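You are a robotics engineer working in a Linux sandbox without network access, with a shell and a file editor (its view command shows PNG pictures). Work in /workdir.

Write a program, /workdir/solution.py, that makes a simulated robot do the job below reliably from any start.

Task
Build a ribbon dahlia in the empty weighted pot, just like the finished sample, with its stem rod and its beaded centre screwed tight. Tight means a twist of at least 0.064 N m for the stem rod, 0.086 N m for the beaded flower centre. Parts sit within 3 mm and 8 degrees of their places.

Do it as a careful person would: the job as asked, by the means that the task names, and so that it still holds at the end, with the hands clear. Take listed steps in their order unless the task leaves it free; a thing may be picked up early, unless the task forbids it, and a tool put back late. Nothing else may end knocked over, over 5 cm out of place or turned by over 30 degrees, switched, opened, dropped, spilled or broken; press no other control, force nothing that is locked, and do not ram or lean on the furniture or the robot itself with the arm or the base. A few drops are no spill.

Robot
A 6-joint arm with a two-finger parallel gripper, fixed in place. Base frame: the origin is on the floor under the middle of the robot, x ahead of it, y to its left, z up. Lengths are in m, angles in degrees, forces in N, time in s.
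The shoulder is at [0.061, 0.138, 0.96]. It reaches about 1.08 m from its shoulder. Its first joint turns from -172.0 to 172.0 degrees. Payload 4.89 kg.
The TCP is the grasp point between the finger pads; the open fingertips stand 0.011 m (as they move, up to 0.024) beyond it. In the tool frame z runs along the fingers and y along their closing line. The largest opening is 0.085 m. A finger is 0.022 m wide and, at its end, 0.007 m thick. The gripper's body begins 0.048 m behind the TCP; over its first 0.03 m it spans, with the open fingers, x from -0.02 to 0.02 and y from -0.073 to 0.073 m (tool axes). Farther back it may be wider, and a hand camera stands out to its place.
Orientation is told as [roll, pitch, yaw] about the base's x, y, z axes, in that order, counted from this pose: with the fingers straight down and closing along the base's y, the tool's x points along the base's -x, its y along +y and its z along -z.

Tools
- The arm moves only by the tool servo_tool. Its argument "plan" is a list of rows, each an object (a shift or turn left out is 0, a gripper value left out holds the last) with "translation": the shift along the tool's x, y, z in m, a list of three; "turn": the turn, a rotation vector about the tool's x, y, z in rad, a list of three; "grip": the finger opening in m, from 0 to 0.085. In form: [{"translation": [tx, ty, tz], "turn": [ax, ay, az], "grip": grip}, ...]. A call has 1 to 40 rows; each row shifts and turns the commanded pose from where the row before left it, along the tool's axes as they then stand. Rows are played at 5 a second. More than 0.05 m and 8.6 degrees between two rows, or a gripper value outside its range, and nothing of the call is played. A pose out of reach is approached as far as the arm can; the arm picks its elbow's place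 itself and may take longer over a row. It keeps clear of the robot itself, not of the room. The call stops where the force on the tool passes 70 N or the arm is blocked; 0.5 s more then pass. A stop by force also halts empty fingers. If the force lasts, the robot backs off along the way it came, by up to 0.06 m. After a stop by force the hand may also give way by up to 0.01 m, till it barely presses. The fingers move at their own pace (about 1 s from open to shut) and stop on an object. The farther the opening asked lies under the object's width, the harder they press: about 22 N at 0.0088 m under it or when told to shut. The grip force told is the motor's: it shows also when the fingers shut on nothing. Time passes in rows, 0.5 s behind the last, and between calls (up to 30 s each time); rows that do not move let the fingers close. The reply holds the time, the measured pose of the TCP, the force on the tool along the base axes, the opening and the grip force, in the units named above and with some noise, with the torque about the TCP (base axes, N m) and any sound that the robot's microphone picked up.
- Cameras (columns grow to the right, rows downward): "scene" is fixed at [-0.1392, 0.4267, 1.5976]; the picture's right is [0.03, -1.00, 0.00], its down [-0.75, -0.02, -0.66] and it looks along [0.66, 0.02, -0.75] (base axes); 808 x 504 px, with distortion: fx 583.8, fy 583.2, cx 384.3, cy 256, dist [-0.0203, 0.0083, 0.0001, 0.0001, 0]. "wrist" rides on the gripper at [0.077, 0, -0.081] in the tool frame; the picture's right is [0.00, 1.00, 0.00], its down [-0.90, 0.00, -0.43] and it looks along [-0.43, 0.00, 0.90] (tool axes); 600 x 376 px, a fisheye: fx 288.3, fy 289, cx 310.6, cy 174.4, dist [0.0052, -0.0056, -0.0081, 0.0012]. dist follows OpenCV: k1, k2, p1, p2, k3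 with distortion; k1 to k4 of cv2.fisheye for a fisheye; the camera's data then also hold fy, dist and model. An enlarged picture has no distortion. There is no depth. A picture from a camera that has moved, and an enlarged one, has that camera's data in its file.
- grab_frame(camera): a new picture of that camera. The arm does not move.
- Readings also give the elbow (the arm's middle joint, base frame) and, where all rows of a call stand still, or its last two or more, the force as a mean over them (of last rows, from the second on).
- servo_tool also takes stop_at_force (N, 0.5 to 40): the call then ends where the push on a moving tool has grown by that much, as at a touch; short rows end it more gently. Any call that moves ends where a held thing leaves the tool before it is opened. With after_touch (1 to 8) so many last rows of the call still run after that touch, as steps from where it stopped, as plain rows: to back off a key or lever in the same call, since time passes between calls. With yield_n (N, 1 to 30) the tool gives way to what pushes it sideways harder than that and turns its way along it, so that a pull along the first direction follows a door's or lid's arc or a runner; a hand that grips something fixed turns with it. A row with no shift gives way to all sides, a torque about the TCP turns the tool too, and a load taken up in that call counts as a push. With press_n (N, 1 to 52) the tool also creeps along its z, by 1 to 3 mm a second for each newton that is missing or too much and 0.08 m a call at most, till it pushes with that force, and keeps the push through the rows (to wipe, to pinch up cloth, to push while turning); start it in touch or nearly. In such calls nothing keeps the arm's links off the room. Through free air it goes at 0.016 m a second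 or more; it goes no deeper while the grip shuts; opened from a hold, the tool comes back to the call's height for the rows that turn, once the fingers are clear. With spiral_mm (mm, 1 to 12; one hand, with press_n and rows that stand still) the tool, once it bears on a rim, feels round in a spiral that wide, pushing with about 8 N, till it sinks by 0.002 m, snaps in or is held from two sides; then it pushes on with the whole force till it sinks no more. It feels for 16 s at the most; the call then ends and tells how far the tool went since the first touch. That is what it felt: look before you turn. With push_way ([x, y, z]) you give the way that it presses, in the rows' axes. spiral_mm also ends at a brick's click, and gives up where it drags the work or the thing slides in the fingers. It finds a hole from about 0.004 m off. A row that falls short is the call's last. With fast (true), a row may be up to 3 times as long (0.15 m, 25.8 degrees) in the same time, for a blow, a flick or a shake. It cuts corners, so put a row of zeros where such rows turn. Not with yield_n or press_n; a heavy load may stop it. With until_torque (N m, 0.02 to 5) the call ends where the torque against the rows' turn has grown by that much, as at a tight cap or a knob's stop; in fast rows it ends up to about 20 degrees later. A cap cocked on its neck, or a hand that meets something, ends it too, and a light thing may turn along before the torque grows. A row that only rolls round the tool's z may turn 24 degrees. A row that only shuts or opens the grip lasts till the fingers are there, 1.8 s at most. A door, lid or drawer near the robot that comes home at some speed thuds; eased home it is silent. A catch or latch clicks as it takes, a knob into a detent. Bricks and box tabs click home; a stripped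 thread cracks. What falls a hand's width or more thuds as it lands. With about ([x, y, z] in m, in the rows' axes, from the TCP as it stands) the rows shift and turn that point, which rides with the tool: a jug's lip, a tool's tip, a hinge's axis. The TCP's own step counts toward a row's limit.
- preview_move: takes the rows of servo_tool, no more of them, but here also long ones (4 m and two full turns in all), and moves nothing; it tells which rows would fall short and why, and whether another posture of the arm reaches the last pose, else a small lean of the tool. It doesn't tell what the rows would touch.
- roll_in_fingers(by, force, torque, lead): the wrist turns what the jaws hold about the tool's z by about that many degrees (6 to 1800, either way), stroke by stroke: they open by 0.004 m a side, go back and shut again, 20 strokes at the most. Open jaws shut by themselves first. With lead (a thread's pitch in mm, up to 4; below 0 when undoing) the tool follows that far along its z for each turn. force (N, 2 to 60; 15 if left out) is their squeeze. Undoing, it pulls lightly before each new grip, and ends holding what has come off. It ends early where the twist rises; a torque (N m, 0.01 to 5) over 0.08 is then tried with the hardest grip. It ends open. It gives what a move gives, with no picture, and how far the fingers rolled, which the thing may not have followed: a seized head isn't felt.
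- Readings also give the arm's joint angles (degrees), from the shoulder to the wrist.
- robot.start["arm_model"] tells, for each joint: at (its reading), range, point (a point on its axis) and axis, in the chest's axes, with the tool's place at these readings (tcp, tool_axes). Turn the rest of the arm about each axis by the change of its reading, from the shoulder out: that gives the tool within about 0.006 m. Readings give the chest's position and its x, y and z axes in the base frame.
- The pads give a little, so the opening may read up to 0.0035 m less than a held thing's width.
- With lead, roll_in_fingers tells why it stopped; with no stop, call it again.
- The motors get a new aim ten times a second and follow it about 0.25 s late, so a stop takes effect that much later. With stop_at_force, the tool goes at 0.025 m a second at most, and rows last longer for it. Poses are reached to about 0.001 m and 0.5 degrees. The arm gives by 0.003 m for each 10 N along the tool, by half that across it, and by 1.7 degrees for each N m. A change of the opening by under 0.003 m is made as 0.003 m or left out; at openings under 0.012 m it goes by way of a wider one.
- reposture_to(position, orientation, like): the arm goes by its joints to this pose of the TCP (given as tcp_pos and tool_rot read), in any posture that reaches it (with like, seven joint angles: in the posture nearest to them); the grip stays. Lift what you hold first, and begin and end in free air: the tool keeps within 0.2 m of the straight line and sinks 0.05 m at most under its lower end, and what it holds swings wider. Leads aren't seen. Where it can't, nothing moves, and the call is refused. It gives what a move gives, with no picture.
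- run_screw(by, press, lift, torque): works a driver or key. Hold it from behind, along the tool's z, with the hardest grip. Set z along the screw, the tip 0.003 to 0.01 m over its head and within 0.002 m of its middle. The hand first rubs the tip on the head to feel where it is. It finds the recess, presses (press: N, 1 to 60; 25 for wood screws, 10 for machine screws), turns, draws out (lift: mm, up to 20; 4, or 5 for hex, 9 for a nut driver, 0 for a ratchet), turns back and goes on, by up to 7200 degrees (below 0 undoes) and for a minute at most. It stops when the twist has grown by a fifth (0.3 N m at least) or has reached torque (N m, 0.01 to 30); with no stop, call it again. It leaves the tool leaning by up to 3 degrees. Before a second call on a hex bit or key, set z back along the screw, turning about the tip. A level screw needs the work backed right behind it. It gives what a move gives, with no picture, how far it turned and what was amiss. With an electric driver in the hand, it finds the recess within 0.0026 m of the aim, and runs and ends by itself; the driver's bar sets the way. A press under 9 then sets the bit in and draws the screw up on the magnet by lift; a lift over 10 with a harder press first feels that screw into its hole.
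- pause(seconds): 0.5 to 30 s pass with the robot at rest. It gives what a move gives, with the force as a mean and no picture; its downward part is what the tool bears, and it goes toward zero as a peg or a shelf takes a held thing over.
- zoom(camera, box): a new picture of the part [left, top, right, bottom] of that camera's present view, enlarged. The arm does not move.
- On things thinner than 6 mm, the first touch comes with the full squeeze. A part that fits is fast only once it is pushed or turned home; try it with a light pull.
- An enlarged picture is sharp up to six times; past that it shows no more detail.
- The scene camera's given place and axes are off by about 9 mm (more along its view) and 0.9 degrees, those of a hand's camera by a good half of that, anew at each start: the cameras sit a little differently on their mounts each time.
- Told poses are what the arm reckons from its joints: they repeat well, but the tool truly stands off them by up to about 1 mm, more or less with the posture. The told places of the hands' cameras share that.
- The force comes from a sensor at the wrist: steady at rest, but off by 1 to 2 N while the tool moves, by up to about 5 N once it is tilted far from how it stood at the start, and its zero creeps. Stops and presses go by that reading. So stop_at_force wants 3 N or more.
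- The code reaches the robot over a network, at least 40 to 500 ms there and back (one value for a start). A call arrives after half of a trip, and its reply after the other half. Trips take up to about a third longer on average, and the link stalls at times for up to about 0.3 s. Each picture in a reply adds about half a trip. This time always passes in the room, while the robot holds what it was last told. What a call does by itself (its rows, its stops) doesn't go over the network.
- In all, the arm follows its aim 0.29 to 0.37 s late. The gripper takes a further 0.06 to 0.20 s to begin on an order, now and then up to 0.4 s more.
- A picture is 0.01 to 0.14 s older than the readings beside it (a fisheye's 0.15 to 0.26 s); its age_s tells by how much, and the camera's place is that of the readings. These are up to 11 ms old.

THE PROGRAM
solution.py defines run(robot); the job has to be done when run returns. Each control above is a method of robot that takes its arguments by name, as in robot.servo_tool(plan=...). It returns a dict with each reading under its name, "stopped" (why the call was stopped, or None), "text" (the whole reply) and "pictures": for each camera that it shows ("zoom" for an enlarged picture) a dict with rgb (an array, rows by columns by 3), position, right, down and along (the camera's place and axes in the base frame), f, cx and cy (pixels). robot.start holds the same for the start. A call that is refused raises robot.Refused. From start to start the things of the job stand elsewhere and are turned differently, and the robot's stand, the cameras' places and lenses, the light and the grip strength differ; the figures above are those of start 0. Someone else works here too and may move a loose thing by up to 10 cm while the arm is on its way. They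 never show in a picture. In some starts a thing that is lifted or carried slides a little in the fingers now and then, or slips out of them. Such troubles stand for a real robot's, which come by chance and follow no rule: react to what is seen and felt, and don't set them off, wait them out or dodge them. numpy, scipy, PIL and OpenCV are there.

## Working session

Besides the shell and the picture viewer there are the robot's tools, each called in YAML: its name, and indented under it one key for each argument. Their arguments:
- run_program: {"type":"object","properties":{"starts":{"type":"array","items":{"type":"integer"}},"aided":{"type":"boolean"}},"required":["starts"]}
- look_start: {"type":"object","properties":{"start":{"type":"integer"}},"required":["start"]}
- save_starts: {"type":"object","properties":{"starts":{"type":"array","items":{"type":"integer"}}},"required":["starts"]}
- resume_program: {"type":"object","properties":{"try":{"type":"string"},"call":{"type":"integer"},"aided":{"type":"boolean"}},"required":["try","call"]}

Start 0 reads:
time: 0.0
tcp_pos: [0.5445, 0.1325, 1.1123]
tool_rot: [0.0, 0.1, 0.0]
ft_force: [0.0, 0.0, 0.0]
ft_torque: [0.0, 0.0, 0.0]
grip_width: 0.0851
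finger_force: 0.1
joint angles: [-0.2, -0.9, 0.0, 95.3, 94.4, 90.0, -0.2]
elbow: [0.054, 0.0069, 1.3848]
chest position: [0.0001, -0.0001, 0.9602]
chest axes: [[1.0, 0.0004, 0.0], [-0.0004, 1.0, 0.0], [0.0, 0.0, 1.0]]
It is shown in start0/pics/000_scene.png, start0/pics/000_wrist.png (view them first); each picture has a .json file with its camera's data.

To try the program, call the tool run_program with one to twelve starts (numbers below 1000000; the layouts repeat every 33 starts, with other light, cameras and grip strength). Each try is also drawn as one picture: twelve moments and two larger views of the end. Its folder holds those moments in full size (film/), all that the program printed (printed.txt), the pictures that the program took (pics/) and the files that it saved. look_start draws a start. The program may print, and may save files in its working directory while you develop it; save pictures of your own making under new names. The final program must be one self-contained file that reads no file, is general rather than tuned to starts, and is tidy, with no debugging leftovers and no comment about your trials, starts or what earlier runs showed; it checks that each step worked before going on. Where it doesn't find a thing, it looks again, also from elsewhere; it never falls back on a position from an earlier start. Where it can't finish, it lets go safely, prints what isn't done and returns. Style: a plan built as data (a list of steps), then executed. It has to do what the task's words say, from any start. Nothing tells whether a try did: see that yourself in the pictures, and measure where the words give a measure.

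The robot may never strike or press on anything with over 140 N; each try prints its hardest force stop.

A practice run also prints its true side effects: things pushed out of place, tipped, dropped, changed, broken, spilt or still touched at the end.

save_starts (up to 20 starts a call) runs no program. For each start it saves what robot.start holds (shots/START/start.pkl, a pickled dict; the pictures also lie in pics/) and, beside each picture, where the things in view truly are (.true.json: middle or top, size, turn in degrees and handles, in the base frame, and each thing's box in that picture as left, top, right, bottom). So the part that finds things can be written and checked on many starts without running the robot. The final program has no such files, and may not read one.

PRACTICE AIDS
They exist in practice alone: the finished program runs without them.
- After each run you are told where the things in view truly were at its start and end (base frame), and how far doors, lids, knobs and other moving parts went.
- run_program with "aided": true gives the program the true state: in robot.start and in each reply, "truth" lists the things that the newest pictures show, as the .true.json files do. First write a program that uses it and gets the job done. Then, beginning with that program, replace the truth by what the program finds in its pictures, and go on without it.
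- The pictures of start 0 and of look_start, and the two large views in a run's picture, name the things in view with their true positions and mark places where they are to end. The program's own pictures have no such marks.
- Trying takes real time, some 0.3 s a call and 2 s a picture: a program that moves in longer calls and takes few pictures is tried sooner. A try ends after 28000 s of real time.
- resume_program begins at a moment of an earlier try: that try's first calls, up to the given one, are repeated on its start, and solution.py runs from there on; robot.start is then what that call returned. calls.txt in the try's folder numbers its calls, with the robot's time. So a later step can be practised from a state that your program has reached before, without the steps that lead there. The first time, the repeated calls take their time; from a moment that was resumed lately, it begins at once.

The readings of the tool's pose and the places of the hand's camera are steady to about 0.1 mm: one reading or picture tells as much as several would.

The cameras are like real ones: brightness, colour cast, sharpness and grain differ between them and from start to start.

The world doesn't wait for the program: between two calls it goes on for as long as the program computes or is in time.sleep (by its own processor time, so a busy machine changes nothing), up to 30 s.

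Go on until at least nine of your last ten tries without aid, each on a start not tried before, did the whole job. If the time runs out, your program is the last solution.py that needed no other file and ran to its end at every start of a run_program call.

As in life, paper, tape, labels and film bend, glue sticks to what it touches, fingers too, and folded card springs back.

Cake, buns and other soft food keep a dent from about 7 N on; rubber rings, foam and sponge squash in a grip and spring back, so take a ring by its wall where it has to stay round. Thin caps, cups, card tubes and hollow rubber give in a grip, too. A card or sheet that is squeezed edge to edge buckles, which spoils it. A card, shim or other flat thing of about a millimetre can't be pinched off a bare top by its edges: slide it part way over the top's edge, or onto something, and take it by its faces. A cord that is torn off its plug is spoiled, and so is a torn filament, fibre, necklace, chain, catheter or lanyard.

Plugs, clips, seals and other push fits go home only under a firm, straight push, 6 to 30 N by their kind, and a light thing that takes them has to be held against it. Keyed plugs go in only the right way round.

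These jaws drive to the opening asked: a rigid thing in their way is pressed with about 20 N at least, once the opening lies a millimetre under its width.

```bash
cd /workdir; ls -laR . | head -50; cat start0/pics/*.json; nproc; free -g; python3 -V
```

```text
.:
total 16
drwxr-xr-x  4 agent agent 4096 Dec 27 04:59 .
drwxr-xr-x 22 root  root  4096 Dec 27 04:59 ..
drwxr-xr-x  2 agent agent 4096 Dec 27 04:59 pics
drwxr-xr-x  3 agent agent 4096 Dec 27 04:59 start0

./pics:
total 8
drwxr-xr-x 2 agent agent 4096 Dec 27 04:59 .
drwxr-xr-x 4 agent agent 4096 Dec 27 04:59 ..

./start0:
total 12
drwxr-xr-x 3 agent agent 4096 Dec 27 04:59 .
drwxr-xr-x 4 agent agent 4096 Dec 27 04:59 ..
drwxr-xr-x 2 agent agent 4096 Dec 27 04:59 pics

./start0/pics:
total 904
drwxr-xr-x 2 agent agent   4096 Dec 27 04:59 .
drwxr-xr-x 3 agent agent   4096 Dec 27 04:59 ..
-rw-r--r-- 1 agent agent    275 Jan  1  1970 000_scene.json
-rw-r--r-- 1 agent agent 583030 Jan  1  1970 000_scene.png
-rw-r--r-- 1 agent agent    271 Jan  1  1970 000_wrist.json
-rw-r--r-- 1 agent agent 323511 Jan  1  1970 000_wrist.png
{"position": [-0.1392, 0.4267, 1.5976], "right": [0.026, -0.9997, 0.0], "down": [-0.7544, -0.0196, -0.6561], "along": [0.6559, 0.0171, -0.7546], "f": 583.8, "cx": 384.3, "cy": 256.0, "fy": 583.2, "dist": [-0.0203, 0.0083, 0.0001, 0.0001, 0], "model": "radial", "age_s": 0.09}{"position": [0.4666, 0.1321, 1.1941], "right": [-0.001, 1.0, 0.0015], "down": [0.9032, 0.0003, 0.4291], "along": [0.4291, 0.0018, -0.9032], "f": 288.3, "cx": 310.6, "cy": 174.4, "fy": 289.0, "dist": [0.0052, -0.0056, -0.0081, 0.0012], "model": "fisheye", "age_s": 0.224}2
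               total        used        free      shared  buff/cache   available
Mem:               3           0           3           0           0           3
Swap:              0           0           0
Python 3.13.15
```

View /workdir/start0/pics/000_scene.png

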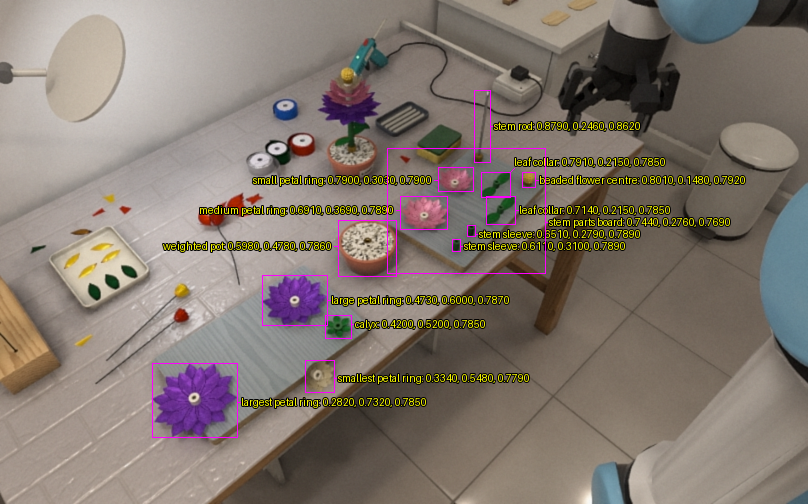

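View /workdir/start0/pics/000_wrist.png

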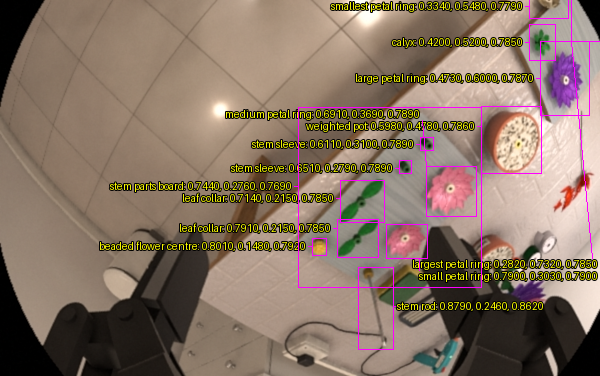

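save_starts:
  starts: [0,1,2,3,4,5,6,7,8,9,10,11,12,13,14,15,16,17,18,19]

```text
shots/0: start.pkl, pics/000_scene.true.json, pics/000_wrist.true.json
shots/1: start.pkl, pics/000_scene.true.json, pics/000_wrist.true.json
shots/2: start.pkl, pics/000_scene.true.json, pics/000_wrist.true.json
shots/3: start.pkl, pics/000_scene.true.json, pics/000_wrist.true.json
shots/4: start.pkl, pics/000_scene.true.json, pics/000_wrist.true.json
shots/5: start.pkl, pics/000_scene.true.json, pics/000_wrist.true.json
shots/6: start.pkl, pics/000_scene.true.json, pics/000_wrist.true.json
shots/7: start.pkl, pics/000_scene.true.json, pics/000_wrist.true.json
shots/8: start.pkl, pics/000_scene.true.json, pics/000_wrist.true.json
shots/9: start.pkl, pics/000_scene.true.json, pics/000_wrist.true.json
shots/10: start.pkl, pics/000_scene.true.json, pics/000_wrist.true.json
shots/11: start.pkl, pics/000_scene.true.json, pics/000_wrist.true.json
shots/12: start.pkl, pics/000_scene.true.json, pics/000_wrist.true.json
shots/13: start.pkl, pics/000_scene.true.json, pics/000_wrist.true.json
shots/14: start.pkl, pics/000_scene.true.json, pics/000_wrist.true.json
shots/15: start.pkl, pics/000_scene.true.json, pics/000_wrist.true.json
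shots/16: start.pkl, pics/000_scene.true.json, pics/000_wrist.true.json
shots/17: start.pkl, pics/000_scene.true.json, pics/000_wrist.true.json
shots/18: start.pkl, pics/000_scene.true.json, pics/000_wrist.true.json
shots/19: start.pkl, pics/000_scene.true.json, pics/000_wrist.true.json
```

look_start:
  start: 1

```text
time: 0.0
tcp_pos: [0.1499, 0.6143, 1.0858]
tool_rot: [0.0, 0.0, 0.0]
ft_force: [0.0, 0.0, 0.0]
ft_torque: [0.0, 0.0, 0.0]
grip_width: 0.0852
finger_force: 0.0
joint angles: [69.2, 15.9, 0.0, 80.1, 96.0, 90.0, 69.2]
elbow: [0.095, 0.1112, 1.369]
chest position: [0.0001, -0.0, 0.9599]
chest axes: [[1.0, 0.0004, 0.0], [-0.0004, 1.0, 0.0], [0.0, 0.0, 1.0]]
pictures: runs/002_start1/pics/000_scene.png, runs/002_start1/pics/000_wrist.png
```

```bash
cd /workdir; ls -R shots/0 runs; cat shots/0/pics/000_scene.true.json; echo; python3 -c "
import pickle
d=pickle.load(open('shots/0/start.pkl','rb'))
for k,v in d.items():
    if k=='pictures':
        for c,p in v.items(): print(c,{a:(b if a!='rgb' else b.shape) for a,b in p.items()})
    else: print(k,v)
"
```

```text
runs:
002_start1

runs/002_start1:
pics

runs/002_start1/pics:
000_scene.json
000_scene.png
000_wrist.json
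000_wrist.png

shots/0:
pics
start.pkl

shots/0/pics:
000_scene.json
000_scene.png
000_scene.true.json
000_wrist.json
000_wrist.png
000_wrist.true.json
{"time_s": 0.0, "things": [{"name": "weighted pot", "centre": [0.598, 0.478, 0.786], "size": [0.106, 0.106, 0.052], "yaw": -46.0, "tilt": 0, "foot_top_z": [0.76, 0.812], "box": [338, 220, 396, 276]}, {"name": "stem sleeve", "centre": [0.611, 0.31, 0.789], "size": [0.013, 0.013, 0.022], "yaw": -38.0, "tilt": 0, "foot_top_z": [0.778, 0.8], "box": [452, 239, 460, 251]}, {"name": "leaf collar", "centre": [0.714, 0.215, 0.785], "size": [0.104, 0.024, 0.014], "yaw": -38.0, "tilt": 0, "foot_top_z": [0.778, 0.792], "box": [486, 196, 515, 224]}, {"name": "stem sleeve", "centre": [0.651, 0.279, 0.789], "size": [0.013, 0.013, 0.022], "yaw": -38.0, "tilt": 0, "foot_top_z": [0.778, 0.8], "box": [467, 225, 475, 236]}, {"name": "leaf collar", "centre": [0.791, 0.215, 0.785], "size": [0.104, 0.024, 0.014], "yaw": -38.0, "tilt": 0, "foot_top_z": [0.778, 0.792], "box": [481, 172, 510, 197]}, {"name": "calyx", "centre": [0.42, 0.52, 0.785], "size": [0.048, 0.042, 0.015], "yaw": -47.0, "tilt": 0, "foot_top_z": [0.778, 0.793], "box": [325, 315, 351, 338]}, {"name": "largest petal ring", "centre": [0.282, 0.732, 0.785], "size": [0.132, 0.126, 0.013], "yaw": -124.0, "tilt": 0, "foot_top_z": [0.778, 0.791], "box": [152, 363, 237, 437]}, {"name": "large petal ring", "centre": [0.473, 0.6, 0.787], "size": [0.114, 0.108, 0.018], "yaw": -47.0, "tilt": 0, "foot_top_z": [0.778, 0.796], "box": [262, 275, 327, 325]}, {"name": "medium petal ring", "centre": [0.691, 0.369, 0.789], "size": [0.093, 0.095, 0.022], "yaw": -38.0, "tilt": 0, "foot_top_z": [0.778, 0.8], "box": [400, 196, 447, 229]}, {"name": "small petal ring", "centre": [0.79, 0.303, 0.79], "size":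 [0.076, 0.076, 0.024], "yaw": -38.0, "tilt": 0, "foot_top_z": [0.778, 0.802], "box": [438, 167, 473, 191]}, {"name": "smallest petal ring", "centre": [0.334, 0.548, 0.779], "size": [0.051, 0.053, 0.022], "yaw": 51.0, "tilt": 55, "foot_top_z": [0.75, 0.808], "box": [305, 360, 334, 392]}, {"name": "stem rod", "centre": [0.879, 0.246, 0.862], "size": [0.019, 0.019, 0.184], "yaw": -38.0, "tilt": 0, "foot_top_z": [0.77, 0.954], "box": [474, 90, 490, 162]}, {"name": "beaded flower centre", "centre": [0.801, 0.148, 0.792], "size": [0.025, 0.025, 0.028], "yaw": -38.0, "tilt": 0, "foot_top_z": [0.778, 0.806], "box": [522, 172, 535, 187]}, {"name": "stem parts board", "centre": [0.744, 0.276, 0.769], "size": [0.31, 0.19, 0.018], "yaw": -38.0, "tilt": 0, "foot_top_z": [0.76, 0.778], "box": [387, 148, 545, 273]}]}
stopped None
text time: 0.0
tcp_pos: [0.5445, 0.1325, 1.1123]
tool_rot: [0.0, 0.1, 0.0]
ft_force: [0.0, 0.0, 0.0]
ft_torque: [0.0, 0.0, 0.0]
grip_width: 0.0851
finger_force: 0.1
joint angles: [-0.2, -0.9, 0.0, 95.3, 94.4, 90.0, -0.2]
elbow: [0.054, 0.0069, 1.3848]
chest position: [0.0001, -0.0001, 0.9602]
chest axes: [[1.0, 0.0004, 0.0], [-0.0004, 1.0, 0.0], [0.0, 0.0, 1.0]]
time 0.0
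tcp_pos [0.5445, 0.1325, 1.1123]
tool_rot [0.0, 0.1, 0.0]
ft_force [0.0, 0.0, 0.0]
ft_torque [0.0, 0.0, 0.0]
grip_width 0.0851
finger_force 0.1
joint angles [-0.2, -0.9, 0.0, 95.3, 94.4, 90.0, -0.2]
elbow [0.054, 0.0069, 1.3848]
chest position [0.0001, -0.0001, 0.9602]
chest axes [[1.0, 0.0004, 0.0], [-0.0004, 1.0, 0.0], [0.0, 0.0, 1.0]]
scene {'position': array([-0.1392,  0.4267,  1.5976]), 'right': array([ 0.026 , -0.9997,  0.    ]), 'down': array([-0.7544, -0.0196, -0.6561]), 'along': array([ 0.6559,  0.0171, -0.7546]), 'f': 583.8, 'cx': 384.3, 'cy': 256.0, 'fy': 583.2, 'dist': array([-0.0203,  0.0083,  0.0001,  0.0001,  0.    ]), 'model': 'radial', 'age_s': 0.09, 'rgb': (504, 808, 3)}
wrist {'position': array([0.4666, 0.1321, 1.1941]), 'right': array([-0.001 ,  1.    ,  0.0015]), 'down': array([9.032e-01, 3.000e-04, 4.291e-01]), 'along': array([ 0.4291,  0.0018, -0.9032]), 'f': 288.3, 'cx': 310.6, 'cy': 174.4, 'fy': 289.0, 'dist': array([ 0.0052, -0.0056, -0.0081,  0.0012]), 'model': 'fisheye', 'age_s': 0.224, 'rgb': (376, 600, 3)}
arm_model {'at': [-0.21, -0.87, 0.0, 95.34, 94.4, 89.97, -0.18], 'range': [[-170.0, 170.0], [-95.0, 112.0], [0.0, 0.0], [2.0, 164.0], [-66.0, 273.0], [-170.0, 170.0], [-175.0, 175.0]], 'point': [[0.06, 0.0, 0.0], [0.0605, 0.138, 0.0], [0.0605, 0.138, 0.0], [0.0536, 0.007, 0.425], [0.4444, 0.0056, 0.3944], [0.4449, 0.1326, 0.3944], [0.5447, 0.1322, 0.2943]], 'axis': [[0.0, 0.0, 1.0], [0.0037, 1.0, 0.0], [0.0, 0.0, 0.0], [0.0037, 1.0, 0.0], [-0.0037, -1.0, 0.0], [-1.0, 0.0037, 0.0013], [-0.0013, 0.0005, -1.0]], 'slides': [False, False, False, False, False, False, False], 'tcp': [0.5445, 0.1323, 0.1522], 'tool_axes': [[-1.0, 0.0006, 0.0013], [0.0006, 1.0, 0.0005], [-0.0013, 0.0005, -1.0]]}
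```

View /workdir/runs/002_start1/pics/000_scene.png

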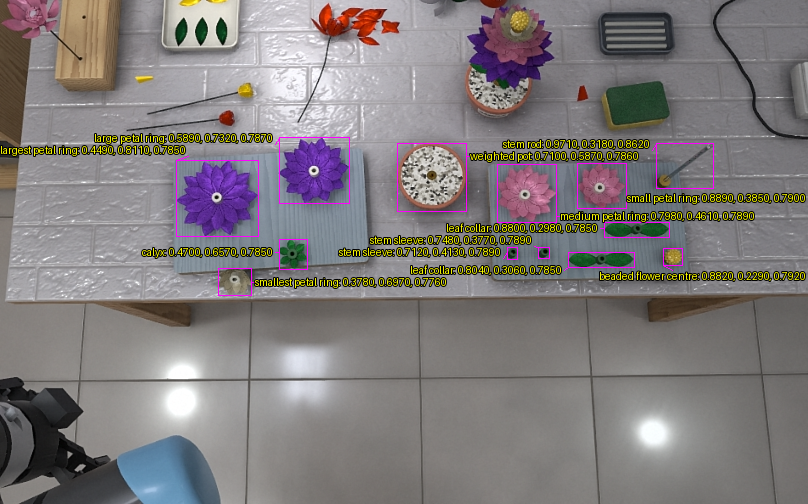

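```bash
cd /workdir; python3 -c "
import json,pickle
for s in range(20):
    d=pickle.load(open(f'shots/{s}/start.pkl','rb'))
    print('---',s,d['tcp_pos'],d['tool_rot'],d['pictures']['scene']['position'],d['pictures']['scene']['along'],d['pictures']['scene']['f'],d['chest position'])
    seen=set()
    for c in ['scene']:
        t=json.load(open(f'shots/{s}/pics/000_{c}.true.json'))
        for x in t['things']:
            print('  ',x['name'],x['centre'],x['size'],x['yaw'],x['tilt'],x['foot_top_z'],{k:v for k,v in x.items() if k not in ('name','centre','size','yaw','tilt','foot_top_z','box')} or '')
" | head -150
```

```text
--- 0 [0.5445, 0.1325, 1.1123] [0.0, 0.1, 0.0] [-0.1392  0.4267  1.5976] [ 0.6559  0.0171 -0.7546] 583.8 [0.0001, -0.0001, 0.9602]
   weighted pot [0.598, 0.478, 0.786] [0.106, 0.106, 0.052] -46.0 0 [0.76, 0.812] 
   stem sleeve [0.611, 0.31, 0.789] [0.013, 0.013, 0.022] -38.0 0 [0.778, 0.8] 
   leaf collar [0.714, 0.215, 0.785] [0.104, 0.024, 0.014] -38.0 0 [0.778, 0.792] 
   stem sleeve [0.651, 0.279, 0.789] [0.013, 0.013, 0.022] -38.0 0 [0.778, 0.8] 
   leaf collar [0.791, 0.215, 0.785] [0.104, 0.024, 0.014] -38.0 0 [0.778, 0.792] 
   calyx [0.42, 0.52, 0.785] [0.048, 0.042, 0.015] -47.0 0 [0.778, 0.793] 
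   largest petal ring [0.282, 0.732, 0.785] [0.132, 0.126, 0.013] -124.0 0 [0.778, 0.791] 
   large petal ring [0.473, 0.6, 0.787] [0.114, 0.108, 0.018] -47.0 0 [0.778, 0.796] 
   medium petal ring [0.691, 0.369, 0.789] [0.093, 0.095, 0.022] -38.0 0 [0.778, 0.8] 
   small petal ring [0.79, 0.303, 0.79] [0.076, 0.076, 0.024] -38.0 0 [0.778, 0.802] 
   smallest petal ring [0.334, 0.548, 0.779] [0.051, 0.053, 0.022] 51.0 55 [0.75, 0.808] 
   stem rod [0.879, 0.246, 0.862] [0.019, 0.019, 0.184] -38.0 0 [0.77, 0.954] 
   beaded flower centre [0.801, 0.148, 0.792] [0.025, 0.025, 0.028] -38.0 0 [0.778, 0.806] 
   stem parts board [0.744, 0.276, 0.769] [0.31, 0.19, 0.018] -38.0 0 [0.76, 0.778] 
--- 1 [0.1499, 0.6143, 1.0858] [0.0, 0.0, 0.0] [0.4312 0.3949 1.8561] [ 0.1374  0.1398 -0.9806] 689.0 [0.0001, -0.0, 0.9599]
   weighted pot [0.71, 0.587, 0.786] [0.106, 0.106, 0.052] -41.0 0 [0.76, 0.812] 
   stem sleeve [0.712, 0.413, 0.789] [0.013, 0.013, 0.022] -45.0 0 [0.778, 0.8] 
   leaf collar [0.804, 0.306, 0.785] [0.104, 0.024, 0.014] -45.0 0 [0.778, 0.792] 
   stem sleeve [0.748, 0.377, 0.789] [0.013, 0.013, 0.022] -45.0 0 [0.778, 0.8] 
   leaf collar [0.88, 0.298, 0.785] [0.104, 0.024, 0.014] -45.0 0 [0.778, 0.792] 
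   calyx [0.47, 0.657, 0.785] [0.048, 0.042, 0.015] 175.0 0 [0.778, 0.793] 
   largest petal ring [0.449, 0.811, 0.785] [0.132, 0.126, 0.013] -42.0 0 [0.778, 0.791] 
   large petal ring [0.589, 0.732, 0.787] [0.114, 0.108, 0.018] -112.0 0 [0.778, 0.796] 
   medium petal ring [0.798, 0.461, 0.789] [0.093, 0.095, 0.022] -45.0 0 [0.778, 0.8] 
   small petal ring [0.889, 0.385, 0.79] [0.076, 0.076, 0.024] -45.0 0 [0.778, 0.802] 
   smallest petal ring [0.378, 0.697, 0.776] [0.051, 0.053, 0.022] -167.0 47 [0.743, 0.809] 
   stem rod [0.971, 0.318, 0.862] [0.019, 0.019, 0.184] -45.0 0 [0.77, 0.954] 
   beaded flower centre [0.882, 0.229, 0.792] [0.025, 0.025, 0.028] -45.0 0 [0.778, 0.806] 
--- 2 [0.537, 0.2022, 1.0343] [0.0, 0.0, 0.0] [0.2437 0.378  1.8353] [ 0.2165  0.137  -0.9666] 691.5 [-0.0001, 0.0, 0.9601]
   weighted pot [0.592, 0.507, 0.786] [0.106, 0.106, 0.052] -44.0 0 [0.76, 0.812] 
   stem sleeve [0.594, 0.359, 0.789] [0.013, 0.013, 0.022] -46.0 0 [0.778, 0.8] 
   leaf collar [0.683, 0.25, 0.785] [0.104, 0.024, 0.014] -46.0 0 [0.778, 0.792] 
   stem sleeve [0.628, 0.322, 0.789] [0.013, 0.013, 0.022] -46.0 0 [0.778, 0.8] 
   leaf collar [0.759, 0.24, 0.785] [0.104, 0.024, 0.014] -46.0 0 [0.778, 0.792] 
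   calyx [0.407, 0.481, 0.785] [0.048, 0.042, 0.015] 133.0 0 [0.778, 0.793] 
   largest petal ring [0.274, 0.765, 0.785] [0.132, 0.126, 0.013] 25.0 0 [0.778, 0.791] 
   large petal ring [0.499, 0.605, 0.787] [0.114, 0.108, 0.018] -48.0 0 [0.778, 0.796] 
   medium petal ring [0.681, 0.405, 0.789] [0.093, 0.095, 0.022] -46.0 0 [0.778, 0.8] 
   small petal ring [0.77, 0.327, 0.79] [0.076, 0.076, 0.024] -46.0 0 [0.778, 0.802] 
   smallest petal ring [0.429, 0.688, 0.789] [0.051, 0.053, 0.022] 144.0 0 [0.778, 0.8] 
   stem rod [0.85, 0.258, 0.862] [0.019, 0.019, 0.184] -46.0 0 [0.77, 0.954] 
   beaded flower centre [0.76, 0.171, 0.792] [0.025, 0.025, 0.028] -46.0 0 [0.778, 0.806] 
   stem parts board [0.72, 0.306, 0.769] [0.31, 0.19, 0.018] -46.0 0 [0.76, 0.778] 
--- 3 [0.3987, 0.3573, 1.1176] [0.0, 0.0, 0.0] [0.2539 0.4356 1.8307] [ 0.2388  0.0842 -0.9674] 596.0 [-0.0002, 0.0001, 0.96]
   weighted pot [0.632, 0.552, 0.786] [0.106, 0.106, 0.052] -58.0 0 [0.76, 0.812] 
   stem sleeve [0.642, 0.398, 0.789] [0.013, 0.013, 0.022] -50.0 0 [0.778, 0.8] 
   leaf collar [0.724, 0.284, 0.785] [0.104, 0.024, 0.014] -50.0 0 [0.778, 0.792] 
   stem sleeve [0.675, 0.36, 0.789] [0.013, 0.013, 0.022] -50.0 0 [0.778, 0.8] 
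   leaf collar [0.8, 0.269, 0.785] [0.104, 0.024, 0.014] -50.0 0 [0.778, 0.792] 
   calyx [0.406, 0.562, 0.785] [0.048, 0.042, 0.015] 129.0 0 [0.778, 0.793] 
   largest petal ring [0.31, 0.798, 0.785] [0.132, 0.126, 0.013] -14.0 0 [0.778, 0.791] 
   large petal ring [0.513, 0.669, 0.787] [0.114, 0.108, 0.018] -25.0 0 [0.778, 0.796] 
   medium petal ring [0.732, 0.439, 0.789] [0.093, 0.095, 0.022] -50.0 0 [0.778, 0.8] 
   small petal ring [0.816, 0.355, 0.79] [0.076, 0.076, 0.024] -50.0 0 [0.778, 0.802] 
   smallest petal ring [0.363, 0.653, 0.789] [0.051, 0.053, 0.022] -47.0 0 [0.778, 0.8] 
   stem rod [0.892, 0.282, 0.862] [0.019, 0.019, 0.184] -50.0 0 [0.77, 0.954] 
   beaded flower centre [0.796, 0.201, 0.792] [0.025, 0.025, 0.028] -50.0 0 [0.778, 0.806] 
--- 4 [0.4995, 0.1115, 1.1207] [0.0, 0.0, 0.1] [0.2476 0.4407 1.8678] [ 0.2385  0.0856 -0.9674] 622.6 [-0.0, 0.0001, 0.9599]
   weighted pot [0.596, 0.663, 0.786] [0.106, 0.106, 0.052] -56.0 0 [0.76, 0.812] 
   stem sleeve [0.587, 0.491, 0.789] [0.013, 0.013, 0.022] -44.0 0 [0.778, 0.8] 
   leaf collar [0.679, 0.385, 0.785] [0.104, 0.024, 0.014] -44.0 0 [0.778, 0.792] 
   stem sleeve [0.622, 0.456, 0.789] [0.013, 0.013, 0.022] -44.0 0 [0.778, 0.8] 
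   leaf collar [0.755, 0.378, 0.785] [0.104, 0.024, 0.014] -44.0 0 [0.778, 0.792] 
   calyx [0.347, 0.695, 0.785] [0.048, 0.042, 0.015] -42.0 0 [0.778, 0.793] 
   largest petal ring [0.281, 0.911, 0.785] [0.132, 0.126, 0.013] 118.0 0 [0.778, 0.791] 
   large petal ring [0.442, 0.773, 0.787] [0.114, 0.108, 0.018] -45.0 0 [0.778, 0.796] 
   medium petal ring [0.672, 0.541, 0.789] [0.093, 0.095, 0.022] -44.0 0 [0.778, 0.8] 
   small petal ring [0.764, 0.465, 0.79] [0.076, 0.076, 0.024] -44.0 0 [0.778, 0.802] 
   smallest petal ring [0.322, 0.769, 0.789] [0.051, 0.053, 0.022] -45.0 0 [0.778, 0.8] 
   stem rod [0.846, 0.398, 0.862] [0.019, 0.019, 0.184] -44.0 0 [0.77, 0.954] 
   beaded flower centre [0.758, 0.309, 0.792] [0.025, 0.025, 0.028] -44.0 0 [0.778, 0.806] 
--- 5 [0.5034, 0.1115, 1.0813] [0.0, 0.0, 0.0] [0.2518 0.5264 1.8432] [ 0.2885  0.0863 -0.9536] 648.8 [0.0, 0.0001, 0.9599]
   weighted pot [0.662, 0.663, 0.786] [0.106, 0.106, 0.052] -50.0 0 [0.76, 0.812] 
   stem sleeve [0.663, 0.47, 0.789] [0.013, 0.013, 0.022] -43.0 0 [0.778, 0.8] 
   leaf collar [0.759, 0.367, 0.785] [0.104, 0.024, 0.014] -43.0 0 [0.778, 0.792] 
   stem sleeve [0.7, 0.436, 0.789] [0.013, 0.013, 0.022] -43.0 0 [0.778, 0.8] 
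   leaf collar [0.836, 0.361, 0.785] [0.104, 0.024, 0.014] -43.0 0 [0.778, 0.792] 
   calyx [0.493, 0.639, 0.785] [0.048, 0.042, 0.015] 45.0 0 [0.778, 0.793] 
   largest petal ring [0.359, 0.914, 0.785] [0.132, 0.126, 0.013] 21.0 0 [0.778, 0.791] 
   large petal ring [0.556, 0.758, 0.787] [0.114, 0.108, 0.018] 29.0 0 [0.778, 0.796] 
   medium petal ring [0.747, 0.522, 0.789] [0.093, 0.095, 0.022] -43.0 0 [0.778, 0.8] 
   small petal ring [0.841, 0.449, 0.79] [0.076, 0.076, 0.024] -43.0 0 [0.778, 0.802] 
   smallest petal ring [0.4, 0.69, 0.789] [0.051, 0.053, 0.022] 150.0 0 [0.778, 0.8] 
   stem rod [0.925, 0.385, 0.862] [0.019, 0.019, 0.184] -43.0 0 [0.77, 0.954] 
   beaded flower centre [0.841, 0.293, 0.792] [0.025, 0.025, 0.028] -43.0 0 [0.778, 0.806] 
--- 6 [0.5601, 0.0145, 1.0217] [0.0, 0.0, 0.0] [0.379  0.3525 1.9024] [ 0.1042  0.2147 -0.9711] 664.4 [0.0001, 0.0001, 0.9601]
   weighted pot [0.619, 0.607, 0.786] [0.106, 0.106, 0.052] -58.0 0 [0.76, 0.812] 
   stem sleeve [0.646, 0.468, 0.789] [0.013, 0.013, 0.022] -49.0 0 [0.778, 0.8] 
   leaf collar [0.729, 0.355, 0.785] [0.104, 0.024, 0.014] -49.0 0 [0.778, 0.792] 
   stem sleeve [0.679, 0.43, 0.789] [0.013, 0.013, 0.022] -49.0 0 [0.778, 0.8] 
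   leaf collar [0.805, 0.341, 0.785] [0.104, 0.024, 0.014] -49.0 0 [0.778, 0.792] 
   calyx [0.373, 0.661, 0.785] [0.048, 0.042, 0.015] 138.0 0 [0.778, 0.793] 
   largest petal ring [0.298, 0.88, 0.785] [0.132, 0.126, 0.013] -130.0 0 [0.778, 0.791] 
   large petal ring [0.474, 0.732, 0.787] [0.114, 0.108, 0.018] -38.0 0 [0.778, 0.796] 
   medium petal ring [0.736, 0.51, 0.789] [0.093, 0.095, 0.022] -49.0 0 [0.778, 0.8] 
   small petal ring [0.821, 0.427, 0.79] [0.076, 0.076, 0.024] -49.0 0 [0.778, 0.802] 
   smallest petal ring [0.331, 0.735, 0.789] [0.051, 0.053, 0.022] 30.0 0 [0.778, 0.8] 
   stem rod [0.897, 0.354, 0.862] [0.019, 0.019, 0.184] -49.0 0 [0.77, 0.954] 
   beaded flower centre [0.802, 0.272, 0.792] [0.025, 0.025, 0.028] -49.0 0 [0.778, 0.806] 
--- 7 [0.5578, 0.0573, 1.1018] [0.0, 0.0, 0.0] [0.3482 0.2434 1.879 ] [ 0.1553  0.3764 -0.9134] 691.5 [0.0001, -0.0001, 0.96]
   weighted pot [0.618, 0.687, 0.786] [0.106, 0.106, 0.052] -46.0 0 [0.76, 0.812] 
   stem sleeve [0.646, 0.514, 0.789] [0.013, 0.013, 0.022] -46.0 0 [0.778, 0.8] 
   leaf collar [0.735, 0.405, 0.785] [0.104, 0.024, 0.014] -46.0 0 [0.778, 0.792] 
   stem sleeve [0.681, 0.478, 0.789] [0.013, 0.013, 0.022] -46.0 0 [0.778, 0.8] 
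   leaf collar [0.811, 0.395, 0.785] [0.104, 0.024, 0.014] -46.0 0 [0.778, 0.792] 
   calyx [0.34, 0.755, 0.785] [0.048, 0.042, 0.015] 90.0 0 [0.778, 0.793] 
   largest petal ring [0.327, 0.933, 0.785] [0.132, 0.126, 0.013] -130.0 0 [0.778, 0.791] 
   large petal ring [0.47, 0.797, 0.787] [0.114, 0.108, 0.018] -42.0 0 [0.778, 0.796] 
   medium petal ring [0.733, 0.561, 0.789] [0.093, 0.095, 0.022] -46.0 0 [0.778, 0.8] 
   small petal ring [0.822, 0.482, 0.79] [0.076, 0.076, 0.024] -46.0 0 [0.778, 0.802] 
   smallest petal ring [0.241, 0.815, 0.777] [0.051, 0.053, 0.022] 178.0 56 [0.741, 0.813] 
   stem rod [0.902, 0.413, 0.862] [0.019, 0.019, 0.184] -46.0 0 [0.77, 0.954] 
   beaded flower centre [0.812, 0.327, 0.792] [0.025, 0.025, 0.028] -46.0 0 [0.778, 0.806] 
--- 8 [0.5599, 0.0302, 1.0592] [0.0, 0.0, 0.0] [0.4089 0.3789 1.8864] [ 0.112   0.1597 -0.9808] 691.5 [-0.0, 0.0001, 0.9601]
   weighted pot [0.578, 0.644, 0.786] [0.106, 0.106, 0.052] -53.0 0 [0.76, 0.812] 
   stem sleeve [0.621, 0.49, 0.789] [0.013, 0.013, 0.022] -47.0 0 [0.778, 0.8] 
   leaf collar [0.708, 0.38, 0.785] [0.104, 0.024, 0.014] -47.0 0 [0.778, 0.792] 
   stem sleeve [0.655, 0.454, 0.789] [0.013, 0.013, 0.022] -47.0 0 [0.778, 0.8] 
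   leaf collar [0.784, 0.369, 0.785] [0.104, 0.024, 0.014] -47.0 0 [0.778, 0.792] 
   calyx [0.413, 0.604, 0.77] [0.048, 0.042, 0.015] -103.0 23 [0.751, 0.789] 
   largest petal ring [0.357, 0.864, 0.785] [0.132, 0.126, 0.013] 37.0 0 [0.778, 0.791] 
   large petal ring [0.442, 0.735, 0.787] [0.114, 0.108, 0.018] -49.0 0 [0.778, 0.796] 
   medium petal ring [0.709, 0.536, 0.789] [0.093, 0.095, 0.022] -47.0 0 [0.778, 0.8] 
   small petal ring [0.797, 0.455, 0.79] [0.076, 0.076, 0.024] -47.0 0 [0.778, 0.802] 
   smallest petal ring [0.296, 0.695, 0.78] [0.051, 0.053, 0.022] -29.0 63 [0.743, 0.818] 
   stem rod [0.875, 0.385, 0.862] [0.019, 0.019, 0.184] -47.0 0 [0.77, 0.954] 
   beaded flower centre [0.784, 0.3, 0.792] [0.025, 0.025, 0.028] -47.0 0 [0.778, 0.806] 
--- 9 [0.4056, 0.294, 1.0362] [0.0, 0.1, 0.1] [0.3232 0.3133 1.8142] [ 0.2342  0.2849 -0.9295] 691.5 [0.0001, -0.0, 0.9599]
   weighted pot [0.666, 0.648, 0.786] [0.106, 0.106, 0.052] -47.0 0 [0.76, 0.812] 
   stem sleeve [0.676, 0.501, 0.789] [0.013, 0.013, 0.022] -47.0 0 [0.778, 0.8] 
   leaf collar [0.764, 0.391, 0.785] [0.104, 0.024, 0.014] -47.0 0 [0.778, 0.792] 
   stem sleeve [0.711, 0.465, 0.789] [0.013, 0.013, 0.022] -47.0 0 [0.778, 0.8] 
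   leaf collar [0.84, 0.38, 0.785] [0.104, 0.024, 0.014] -47.0 0 [0.778, 0.792] 
   calyx [0.484, 0.671, 0.785] [0.048, 0.042, 0.015] -115.0 0 [0.778, 0.793] 
   largest petal ring [0.31, 0.874, 0.785] [0.132, 0.126, 0.013] -134.0 0 [0.778, 0.791] 
   large petal ring [0.493, 0.834, 0.787] [0.114, 0.108, 0.018] 29.0 0 [0.778, 0.796] 
   medium petal ring [0.764, 0.547, 0.789] [0.093, 0.095, 0.022] -47.0 0 [0.778, 0.8] 
   small petal ring [0.852, 0.467, 0.79] [0.076, 0.076, 0.024] -47.0 0 [0.778, 0.802] 
   smallest petal ring [0.432, 0.734, 0.789] [0.051, 0.053, 0.022] 61.0 0 [0.778, 0.8] 
   stem rod [0.931, 0.397, 0.862] [0.019, 0.019, 0.184] -47.0 0 [0.77, 0.954] 
   beaded flower centre [0.84, 0.312, 0.792] [0.025, 0.025, 0.028] -47.0 0 [0.778, 0.806] 
--- 10 [0.5504, -0.1091, 1.1201] [0.0, -0.1, 0.0] [0.4712 0.2669 1.9314] [ 0.0923  0.1757 -0.9801] 691.5 [0.0001, -0.0, 0.96]
   weighted pot [0.676, 0.524, 0.786] [0.106, 0.106, 0.052] -34.0 0 [0.76, 0.812] 
   stem sleeve [0.698, 0.371, 0.789] [0.013, 0.013, 0.022] -47.0 0 [0.778, 0.8] 
   leaf collar [0.785, 0.261, 0.785] [0.104, 0.024, 0.014] -47.0 0 [0.778, 0.792] 
   stem sleeve [0.732, 0.335, 0.789] [0.013, 0.013, 0.022] -47.0 0 [0.778, 0.8] 
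   leaf collar [0.862, 0.25, 0.785] [0.104, 0.024, 0.014] -47.0 0 [0.778, 0.792] 
   calyx [0.444, 0.615, 0.785] [0.048, 0.042, 0.015] 45.0 0 [0.778, 0.793] 
   largest petal ring [0.394, 0.778, 0.785] [0.132, 0.126, 0.013] -40.0 0 [0.778, 0.791] Traceback (most recent call last):
  File "<string>", line 10, in <module>
    print('  ',x['name'],x['centre'],x['size'],x['yaw'],x['tilt'],x['foot_top_z'],{k:v for k,v in x.items() if k not in ('name','centre','size','yaw','tilt','foot_top_z','box')} or '')
    ~~~~~^^^^^^^^^^^^^^^^^^^^^^^^^^^^^^^^^^^^^^^^^^^^^^^^^^^^^^^^^^^^^^^^^^^^^^^^^^^^^^^^^^^^^^^^^^^^^^^^^^^^^^^^^^^^^^^^^^^^^^^^^^^^^^^^^^^^^^^^^^^^^^^^^^^^^^^^^^^^^^^^^^^^^^^^^^^^^^^
BrokenPipeError: [Errno 32] Broken pipe
```

```bash
cd /workdir; mkdir -p view; python3 -c "
from PIL import Image
for k in range(5):
    im=Image.new('RGB',(1616,1008))
    for i in range(4):
        im.paste(Image.open(f'shots/{k*4+i}/pics/000_scene.png'),((i%2)*808,(i//2)*504))
    im.save(f'view/m{k}.png')
"
```

```text
(no output)
```

View /workdir/view/m0.png

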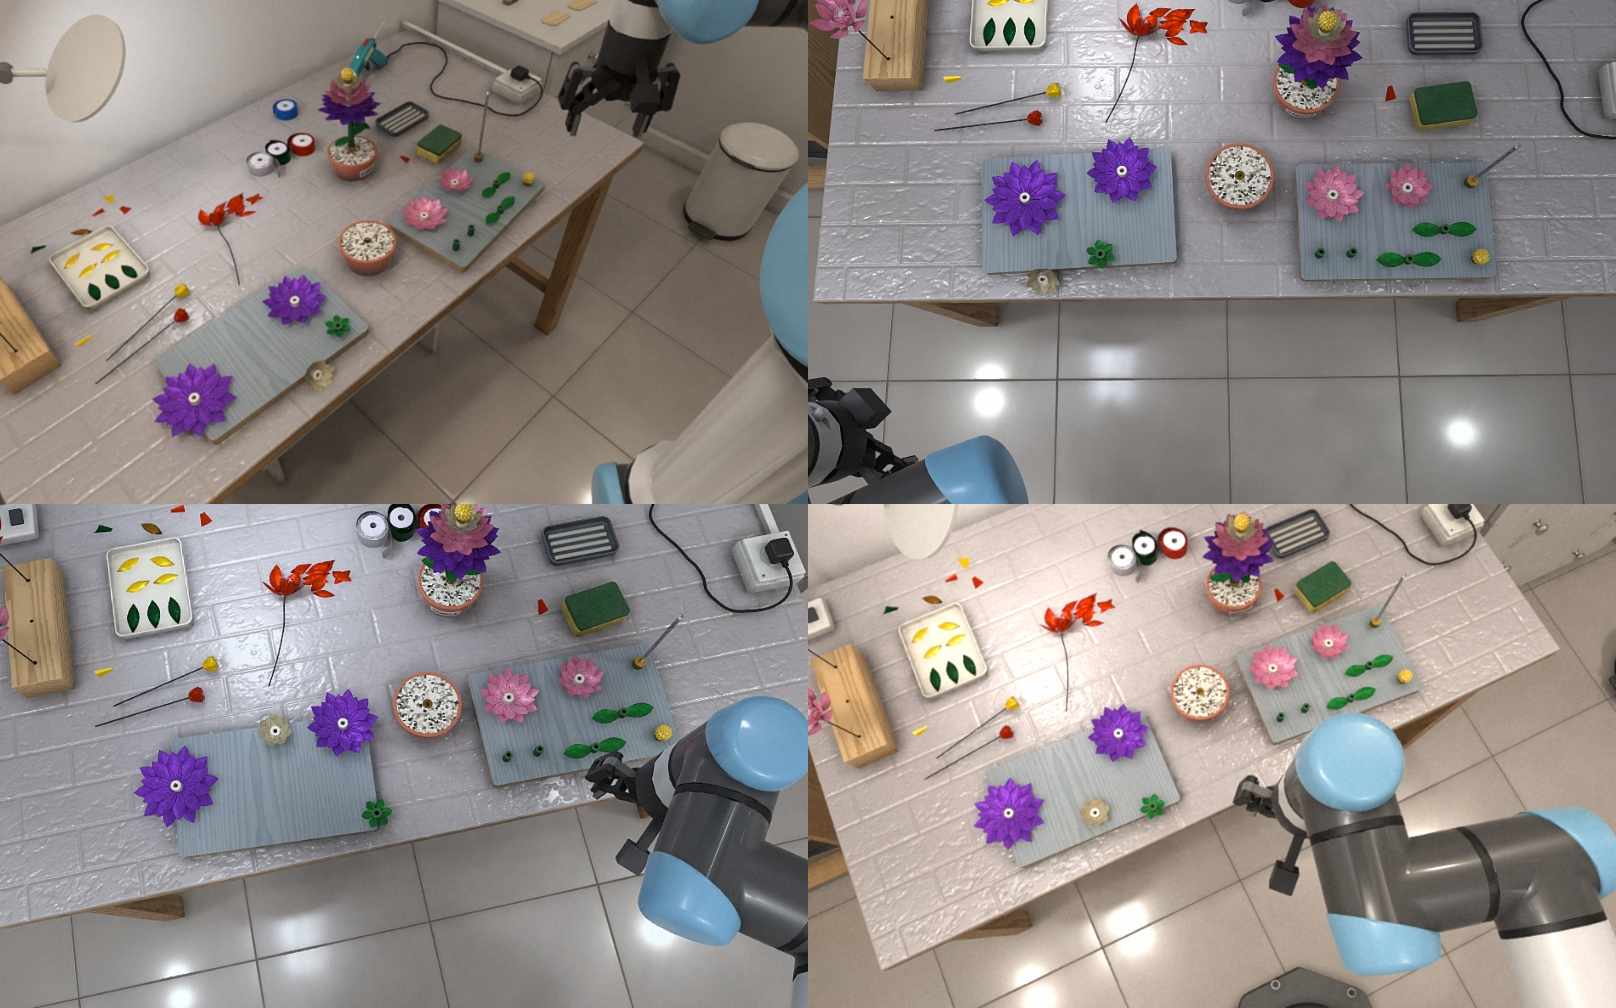

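save_starts:
  starts: [20,21,22,23,24,25,26,27,28,29,30,31,32,33,34,40,41,66,67,73]

```text
shots/20: start.pkl, pics/000_scene.true.json, pics/000_wrist.true.json
shots/21: start.pkl, pics/000_scene.true.json, pics/000_wrist.true.json
shots/22: start.pkl, pics/000_scene.true.json, pics/000_wrist.true.json
shots/23: start.pkl, pics/000_scene.true.json, pics/000_wrist.true.json
shots/24: start.pkl, pics/000_scene.true.json, pics/000_wrist.true.json
shots/25: start.pkl, pics/000_scene.true.json, pics/000_wrist.true.json
shots/26: start.pkl, pics/000_scene.true.json, pics/000_wrist.true.json
shots/27: start.pkl, pics/000_scene.true.json, pics/000_wrist.true.json
shots/28: start.pkl, pics/000_scene.true.json, pics/000_wrist.true.json
shots/29: start.pkl, pics/000_scene.true.json, pics/000_wrist.true.json
shots/30: start.pkl, pics/000_scene.true.json, pics/000_wrist.true.json
shots/31: start.pkl, pics/000_scene.true.json, pics/000_wrist.true.json
shots/32: start.pkl, pics/000_scene.true.json, pics/000_wrist.true.json
shots/33: start.pkl, pics/000_scene.true.json, pics/000_wrist.true.json
shots/34: start.pkl, pics/000_scene.true.json, pics/000_wrist.true.json
shots/40: start.pkl, pics/000_scene.true.json, pics/000_wrist.true.json
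shots/41: start.pkl, pics/000_scene.true.json, pics/000_wrist.true.json
shots/66: start.pkl, pics/000_scene.true.json, pics/000_wrist.true.json
shots/67: start.pkl, pics/000_scene.true.json, pics/000_wrist.true.json
shots/73: start.pkl, pics/000_scene.true.json, pics/000_wrist.true.json
```

```bash
cd /workdir; python3 -c "
import json,pickle,glob,os
for s in sorted(int(x) for x in os.listdir('shots')):
    d=pickle.load(open(f'shots/{s}/start.pkl','rb'))
    T={}
    for c in ['wrist','scene']:
        t=json.load(open(f'shots/{s}/pics/000_{c}.true.json'))
        for x in t['things']: T[x['name']]=x
    print(s,len(T),'pot',T['weighted pot']['centre'],'rod',T.get('stem rod',{}).get('centre'),'cam',d['pictures']['scene']['position'],[(x['name'],x['centre'],x['tilt']) for x in T.values() if x['tilt']>0 or x['foot_top_z'][0]<0.777 and x['name'] not in ('weighted pot','stem rod','stem parts board')], set(T)-{'weighted pot','stem sleeve','leaf collar','calyx','largest petal ring','large petal ring','medium petal ring','small petal ring','smallest petal ring','stem rod','beaded flower centre'})
"
```

```text
0 12 pot [0.598, 0.478, 0.786] rod [0.879, 0.246, 0.862] cam [-0.1392  0.4267  1.5976] [('smallest petal ring', [0.334, 0.548, 0.779], 55)] {'stem parts board'}
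1 11 pot [0.71, 0.587, 0.786] rod [0.971, 0.318, 0.862] cam [0.4312 0.3949 1.8561] [('smallest petal ring', [0.378, 0.697, 0.776], 47)] set()
2 12 pot [0.592, 0.507, 0.786] rod [0.85, 0.258, 0.862] cam [0.2437 0.378  1.8353] [] {'stem parts board'}
3 11 pot [0.632, 0.552, 0.786] rod [0.892, 0.282, 0.862] cam [0.2539 0.4356 1.8307] [] set()
4 11 pot [0.596, 0.663, 0.786] rod [0.846, 0.398, 0.862] cam [0.2476 0.4407 1.8678] [] set()
5 11 pot [0.662, 0.663, 0.786] rod [0.925, 0.385, 0.862] cam [0.2518 0.5264 1.8432] [] set()
6 11 pot [0.619, 0.607, 0.786] rod [0.897, 0.354, 0.862] cam [0.379  0.3525 1.9024] [] set()
7 11 pot [0.618, 0.687, 0.786] rod [0.902, 0.413, 0.862] cam [0.3482 0.2434 1.879 ] [('smallest petal ring', [0.241, 0.815, 0.777], 56)] set()
8 11 pot [0.578, 0.644, 0.786] rod [0.875, 0.385, 0.862] cam [0.4089 0.3789 1.8864] [('calyx', [0.413, 0.604, 0.77], 23), ('smallest petal ring', [0.296, 0.695, 0.78], 63)] set()
9 11 pot [0.666, 0.648, 0.786] rod [0.931, 0.397, 0.862] cam [0.3232 0.3133 1.8142] [] set()
10 11 pot [0.676, 0.524, 0.786] rod [0.953, 0.267, 0.862] cam [0.4712 0.2669 1.9314] [] set()
11 11 pot [0.631, 0.549, 0.786] rod [0.888, 0.251, 0.862] cam [0.3781 0.1816 1.8389] [] set()
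12 12 pot [0.594, 0.592, 0.786] rod [0.897, 0.322, 0.862] cam [0.4124 0.2333 1.801 ] [('petal board', [0.406, 0.741, 0.769], 0)] {'petal board'}
13 12 pot [0.549, 0.621, 0.786] rod [0.826, 0.341, 0.862] cam [0.3312 0.3431 1.8078] [('calyx', [0.338, 0.597, 0.77], 24), ('petal board', [0.333, 0.742, 0.769], 0)] {'petal board'}
14 12 pot [0.612, 0.535, 0.786] rod [0.877, 0.269, 0.862] cam [0.298  0.235  1.7878] [('petal board', [0.386, 0.706, 0.769], 0)] {'petal board'}
15 11 pot [0.579, 0.664, 0.786] rod [0.867, 0.411, 0.862] cam [0.426  0.2674 1.8192] [('largest petal ring', [0.266, 0.923, 0.782], 22)] set()
16 12 pot [0.588, 0.57, 0.786] rod [0.86, 0.316, 0.862] cam [0.4932 0.2075 1.8103] [('smallest petal ring', [0.298, 0.624, 0.779], 57)] {'stem parts board'}
17 11 pot [0.65, 0.577, 0.786] rod [0.926, 0.333, 0.862] cam [0.3523 0.3952 1.8341] [('calyx', [0.34, 0.647, 0.769], 11), ('largest petal ring', [0.334, 0.896, 0.781], 21), ('smallest petal ring', [0.281, 0.727, 0.777], 56)] set()
18 12 pot [0.543, 0.683, 0.786] rod [0.825, 0.43, 0.862] cam [0.3283 0.459  1.8281] [('calyx', [0.239, 0.732, 0.767], 0), ('smallest petal ring', [0.188, 0.802, 0.777], 52)] {'stem parts board'}
19 12 pot [0.577, 0.644, 0.786] rod [0.829, 0.324, 0.862] cam [0.3554 0.2082 1.8045] [('calyx', [0.343, 0.581, 0.77], 25), ('smallest petal ring', [0.257, 0.667, 0.778], 58), ('petal board', [0.31, 0.77, 0.769], 0)] {'petal board'}
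20 12 pot [0.593, 0.592, 0.786] rod [0.85, 0.286, 0.862] cam [0.3393 0.4431 1.8422] [('smallest petal ring', [0.224, 0.692, 0.78], 59)] {'stem parts board'}
21 11 pot [0.63, 0.623, 0.786] rod [0.926, 0.378, 0.862] cam [0.3609 0.4084 1.8439] [] set()
22 11 pot [0.612, 0.698, 0.786] rod [0.886, 0.444, 0.862] cam [ 0.7853 -0.0899  1.4154] [] set()
23 12 pot [0.601, 0.614, 0.786] rod [0.875, 0.333, 0.862] cam [0.094  1.4182 1.09  ] [('smallest petal ring', [0.287, 0.691, 0.78], 60), ('petal board', [0.394, 0.738, 0.769], 0)] {'petal board'}
24 11 pot [0.609, 0.512, 0.786] rod [0.914, 0.293, 0.862] cam [0.4237 0.3094 1.8129] [('smallest petal ring', [0.297, 0.614, 0.779], 57)] set()
25 11 pot [0.703, 0.623, 0.786] rod [0.955, 0.345, 0.862] cam [-0.2737  0.581   1.4682] [] set()
26 12 pot [0.637, 0.581, 0.786] rod [0.893, 0.294, 0.862] cam [ 0.6616 -0.0419  1.6738] [('petal board', [0.399, 0.67, 0.769], 0)] {'petal board'}
27 12 pot [0.585, 0.579, 0.786] rod [0.858, 0.327, 0.862] cam [0.4749 0.2005 1.8198] [('largest petal ring', [0.235, 0.809, 0.783], 23), ('smallest petal ring', [0.307, 0.624, 0.775], 36)] {'stem parts board'}
28 12 pot [0.611, 0.676, 0.786] rod [0.885, 0.407, 0.862] cam [ 0.8663 -0.2012  1.8299] [('smallest petal ring', [0.366, 0.712, 0.778], 57)] {'stem parts board'}
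29 11 pot [0.633, 0.575, 0.786] rod [0.94, 0.291, 0.862] cam [ 1.2172 -0.1347  1.8092] [('largest petal ring', [0.292, 0.798, 0.782], 22)] set()
30 11 pot [0.536, 0.596, 0.786] rod [0.839, 0.332, 0.862] cam [0.427  0.1919 1.7917] [('largest petal ring', [0.238, 0.847, 0.784], 24)] set()
31 12 pot [0.542, 0.566, 0.786] rod [0.855, 0.329, 0.862] cam [0.2262 0.4634 1.8323] [('calyx', [0.33, 0.586, 0.769], 13)] {'stem parts board'}
32 12 pot [0.5, 0.637, 0.786] rod [0.721, 0.355, 0.862] cam [0.1013 0.3604 1.7887] [] {'stem parts board'}
33 12 pot [0.598, 0.478, 0.786] rod [0.879, 0.246, 0.862] cam [-0.0641  0.3387  1.6575] [('smallest petal ring', [0.334, 0.548, 0.779], 55)] {'stem parts board'}
34 11 pot [0.71, 0.586, 0.786] rod [0.971, 0.318, 0.862] cam [0.3813 0.2111 1.7608] [('smallest petal ring', [0.378, 0.697, 0.776], 47)] set()
40 12 pot [0.618, 0.687, 0.786] rod [0.902, 0.413, 0.862] cam [ 0.3699 -0.1268  1.4146] [('smallest petal ring', [0.241, 0.815, 0.777], 56)] {'stem parts board'}
41 12 pot [0.578, 0.644, 0.786] rod [0.875, 0.385, 0.862] cam [0.513  0.2994 1.7809] [('calyx', [0.413, 0.604, 0.77], 23), ('smallest petal ring', [0.296, 0.695, 0.78], 63)] {'stem parts board'}
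66 12 pot [0.598, 0.478, 0.786] rod [0.879, 0.245, 0.862] cam [0.512  0.1482 1.8138] [('smallest petal ring', [0.334, 0.548, 0.779], 55), ('petal board', [0.392, 0.644, 0.769], 0)] {'petal board'}
67 11 pot [0.71, 0.586, 0.786] rod [0.971, 0.318, 0.862] cam [0.4399 0.2392 1.7962] [('smallest petal ring', [0.378, 0.697, 0.776], 47)] set()
73 11 pot [0.618, 0.687, 0.786] rod [0.902, 0.413, 0.862] cam [0.2664 0.3123 1.7885] [('smallest petal ring', [0.241, 0.815, 0.777], 56)] set()
```

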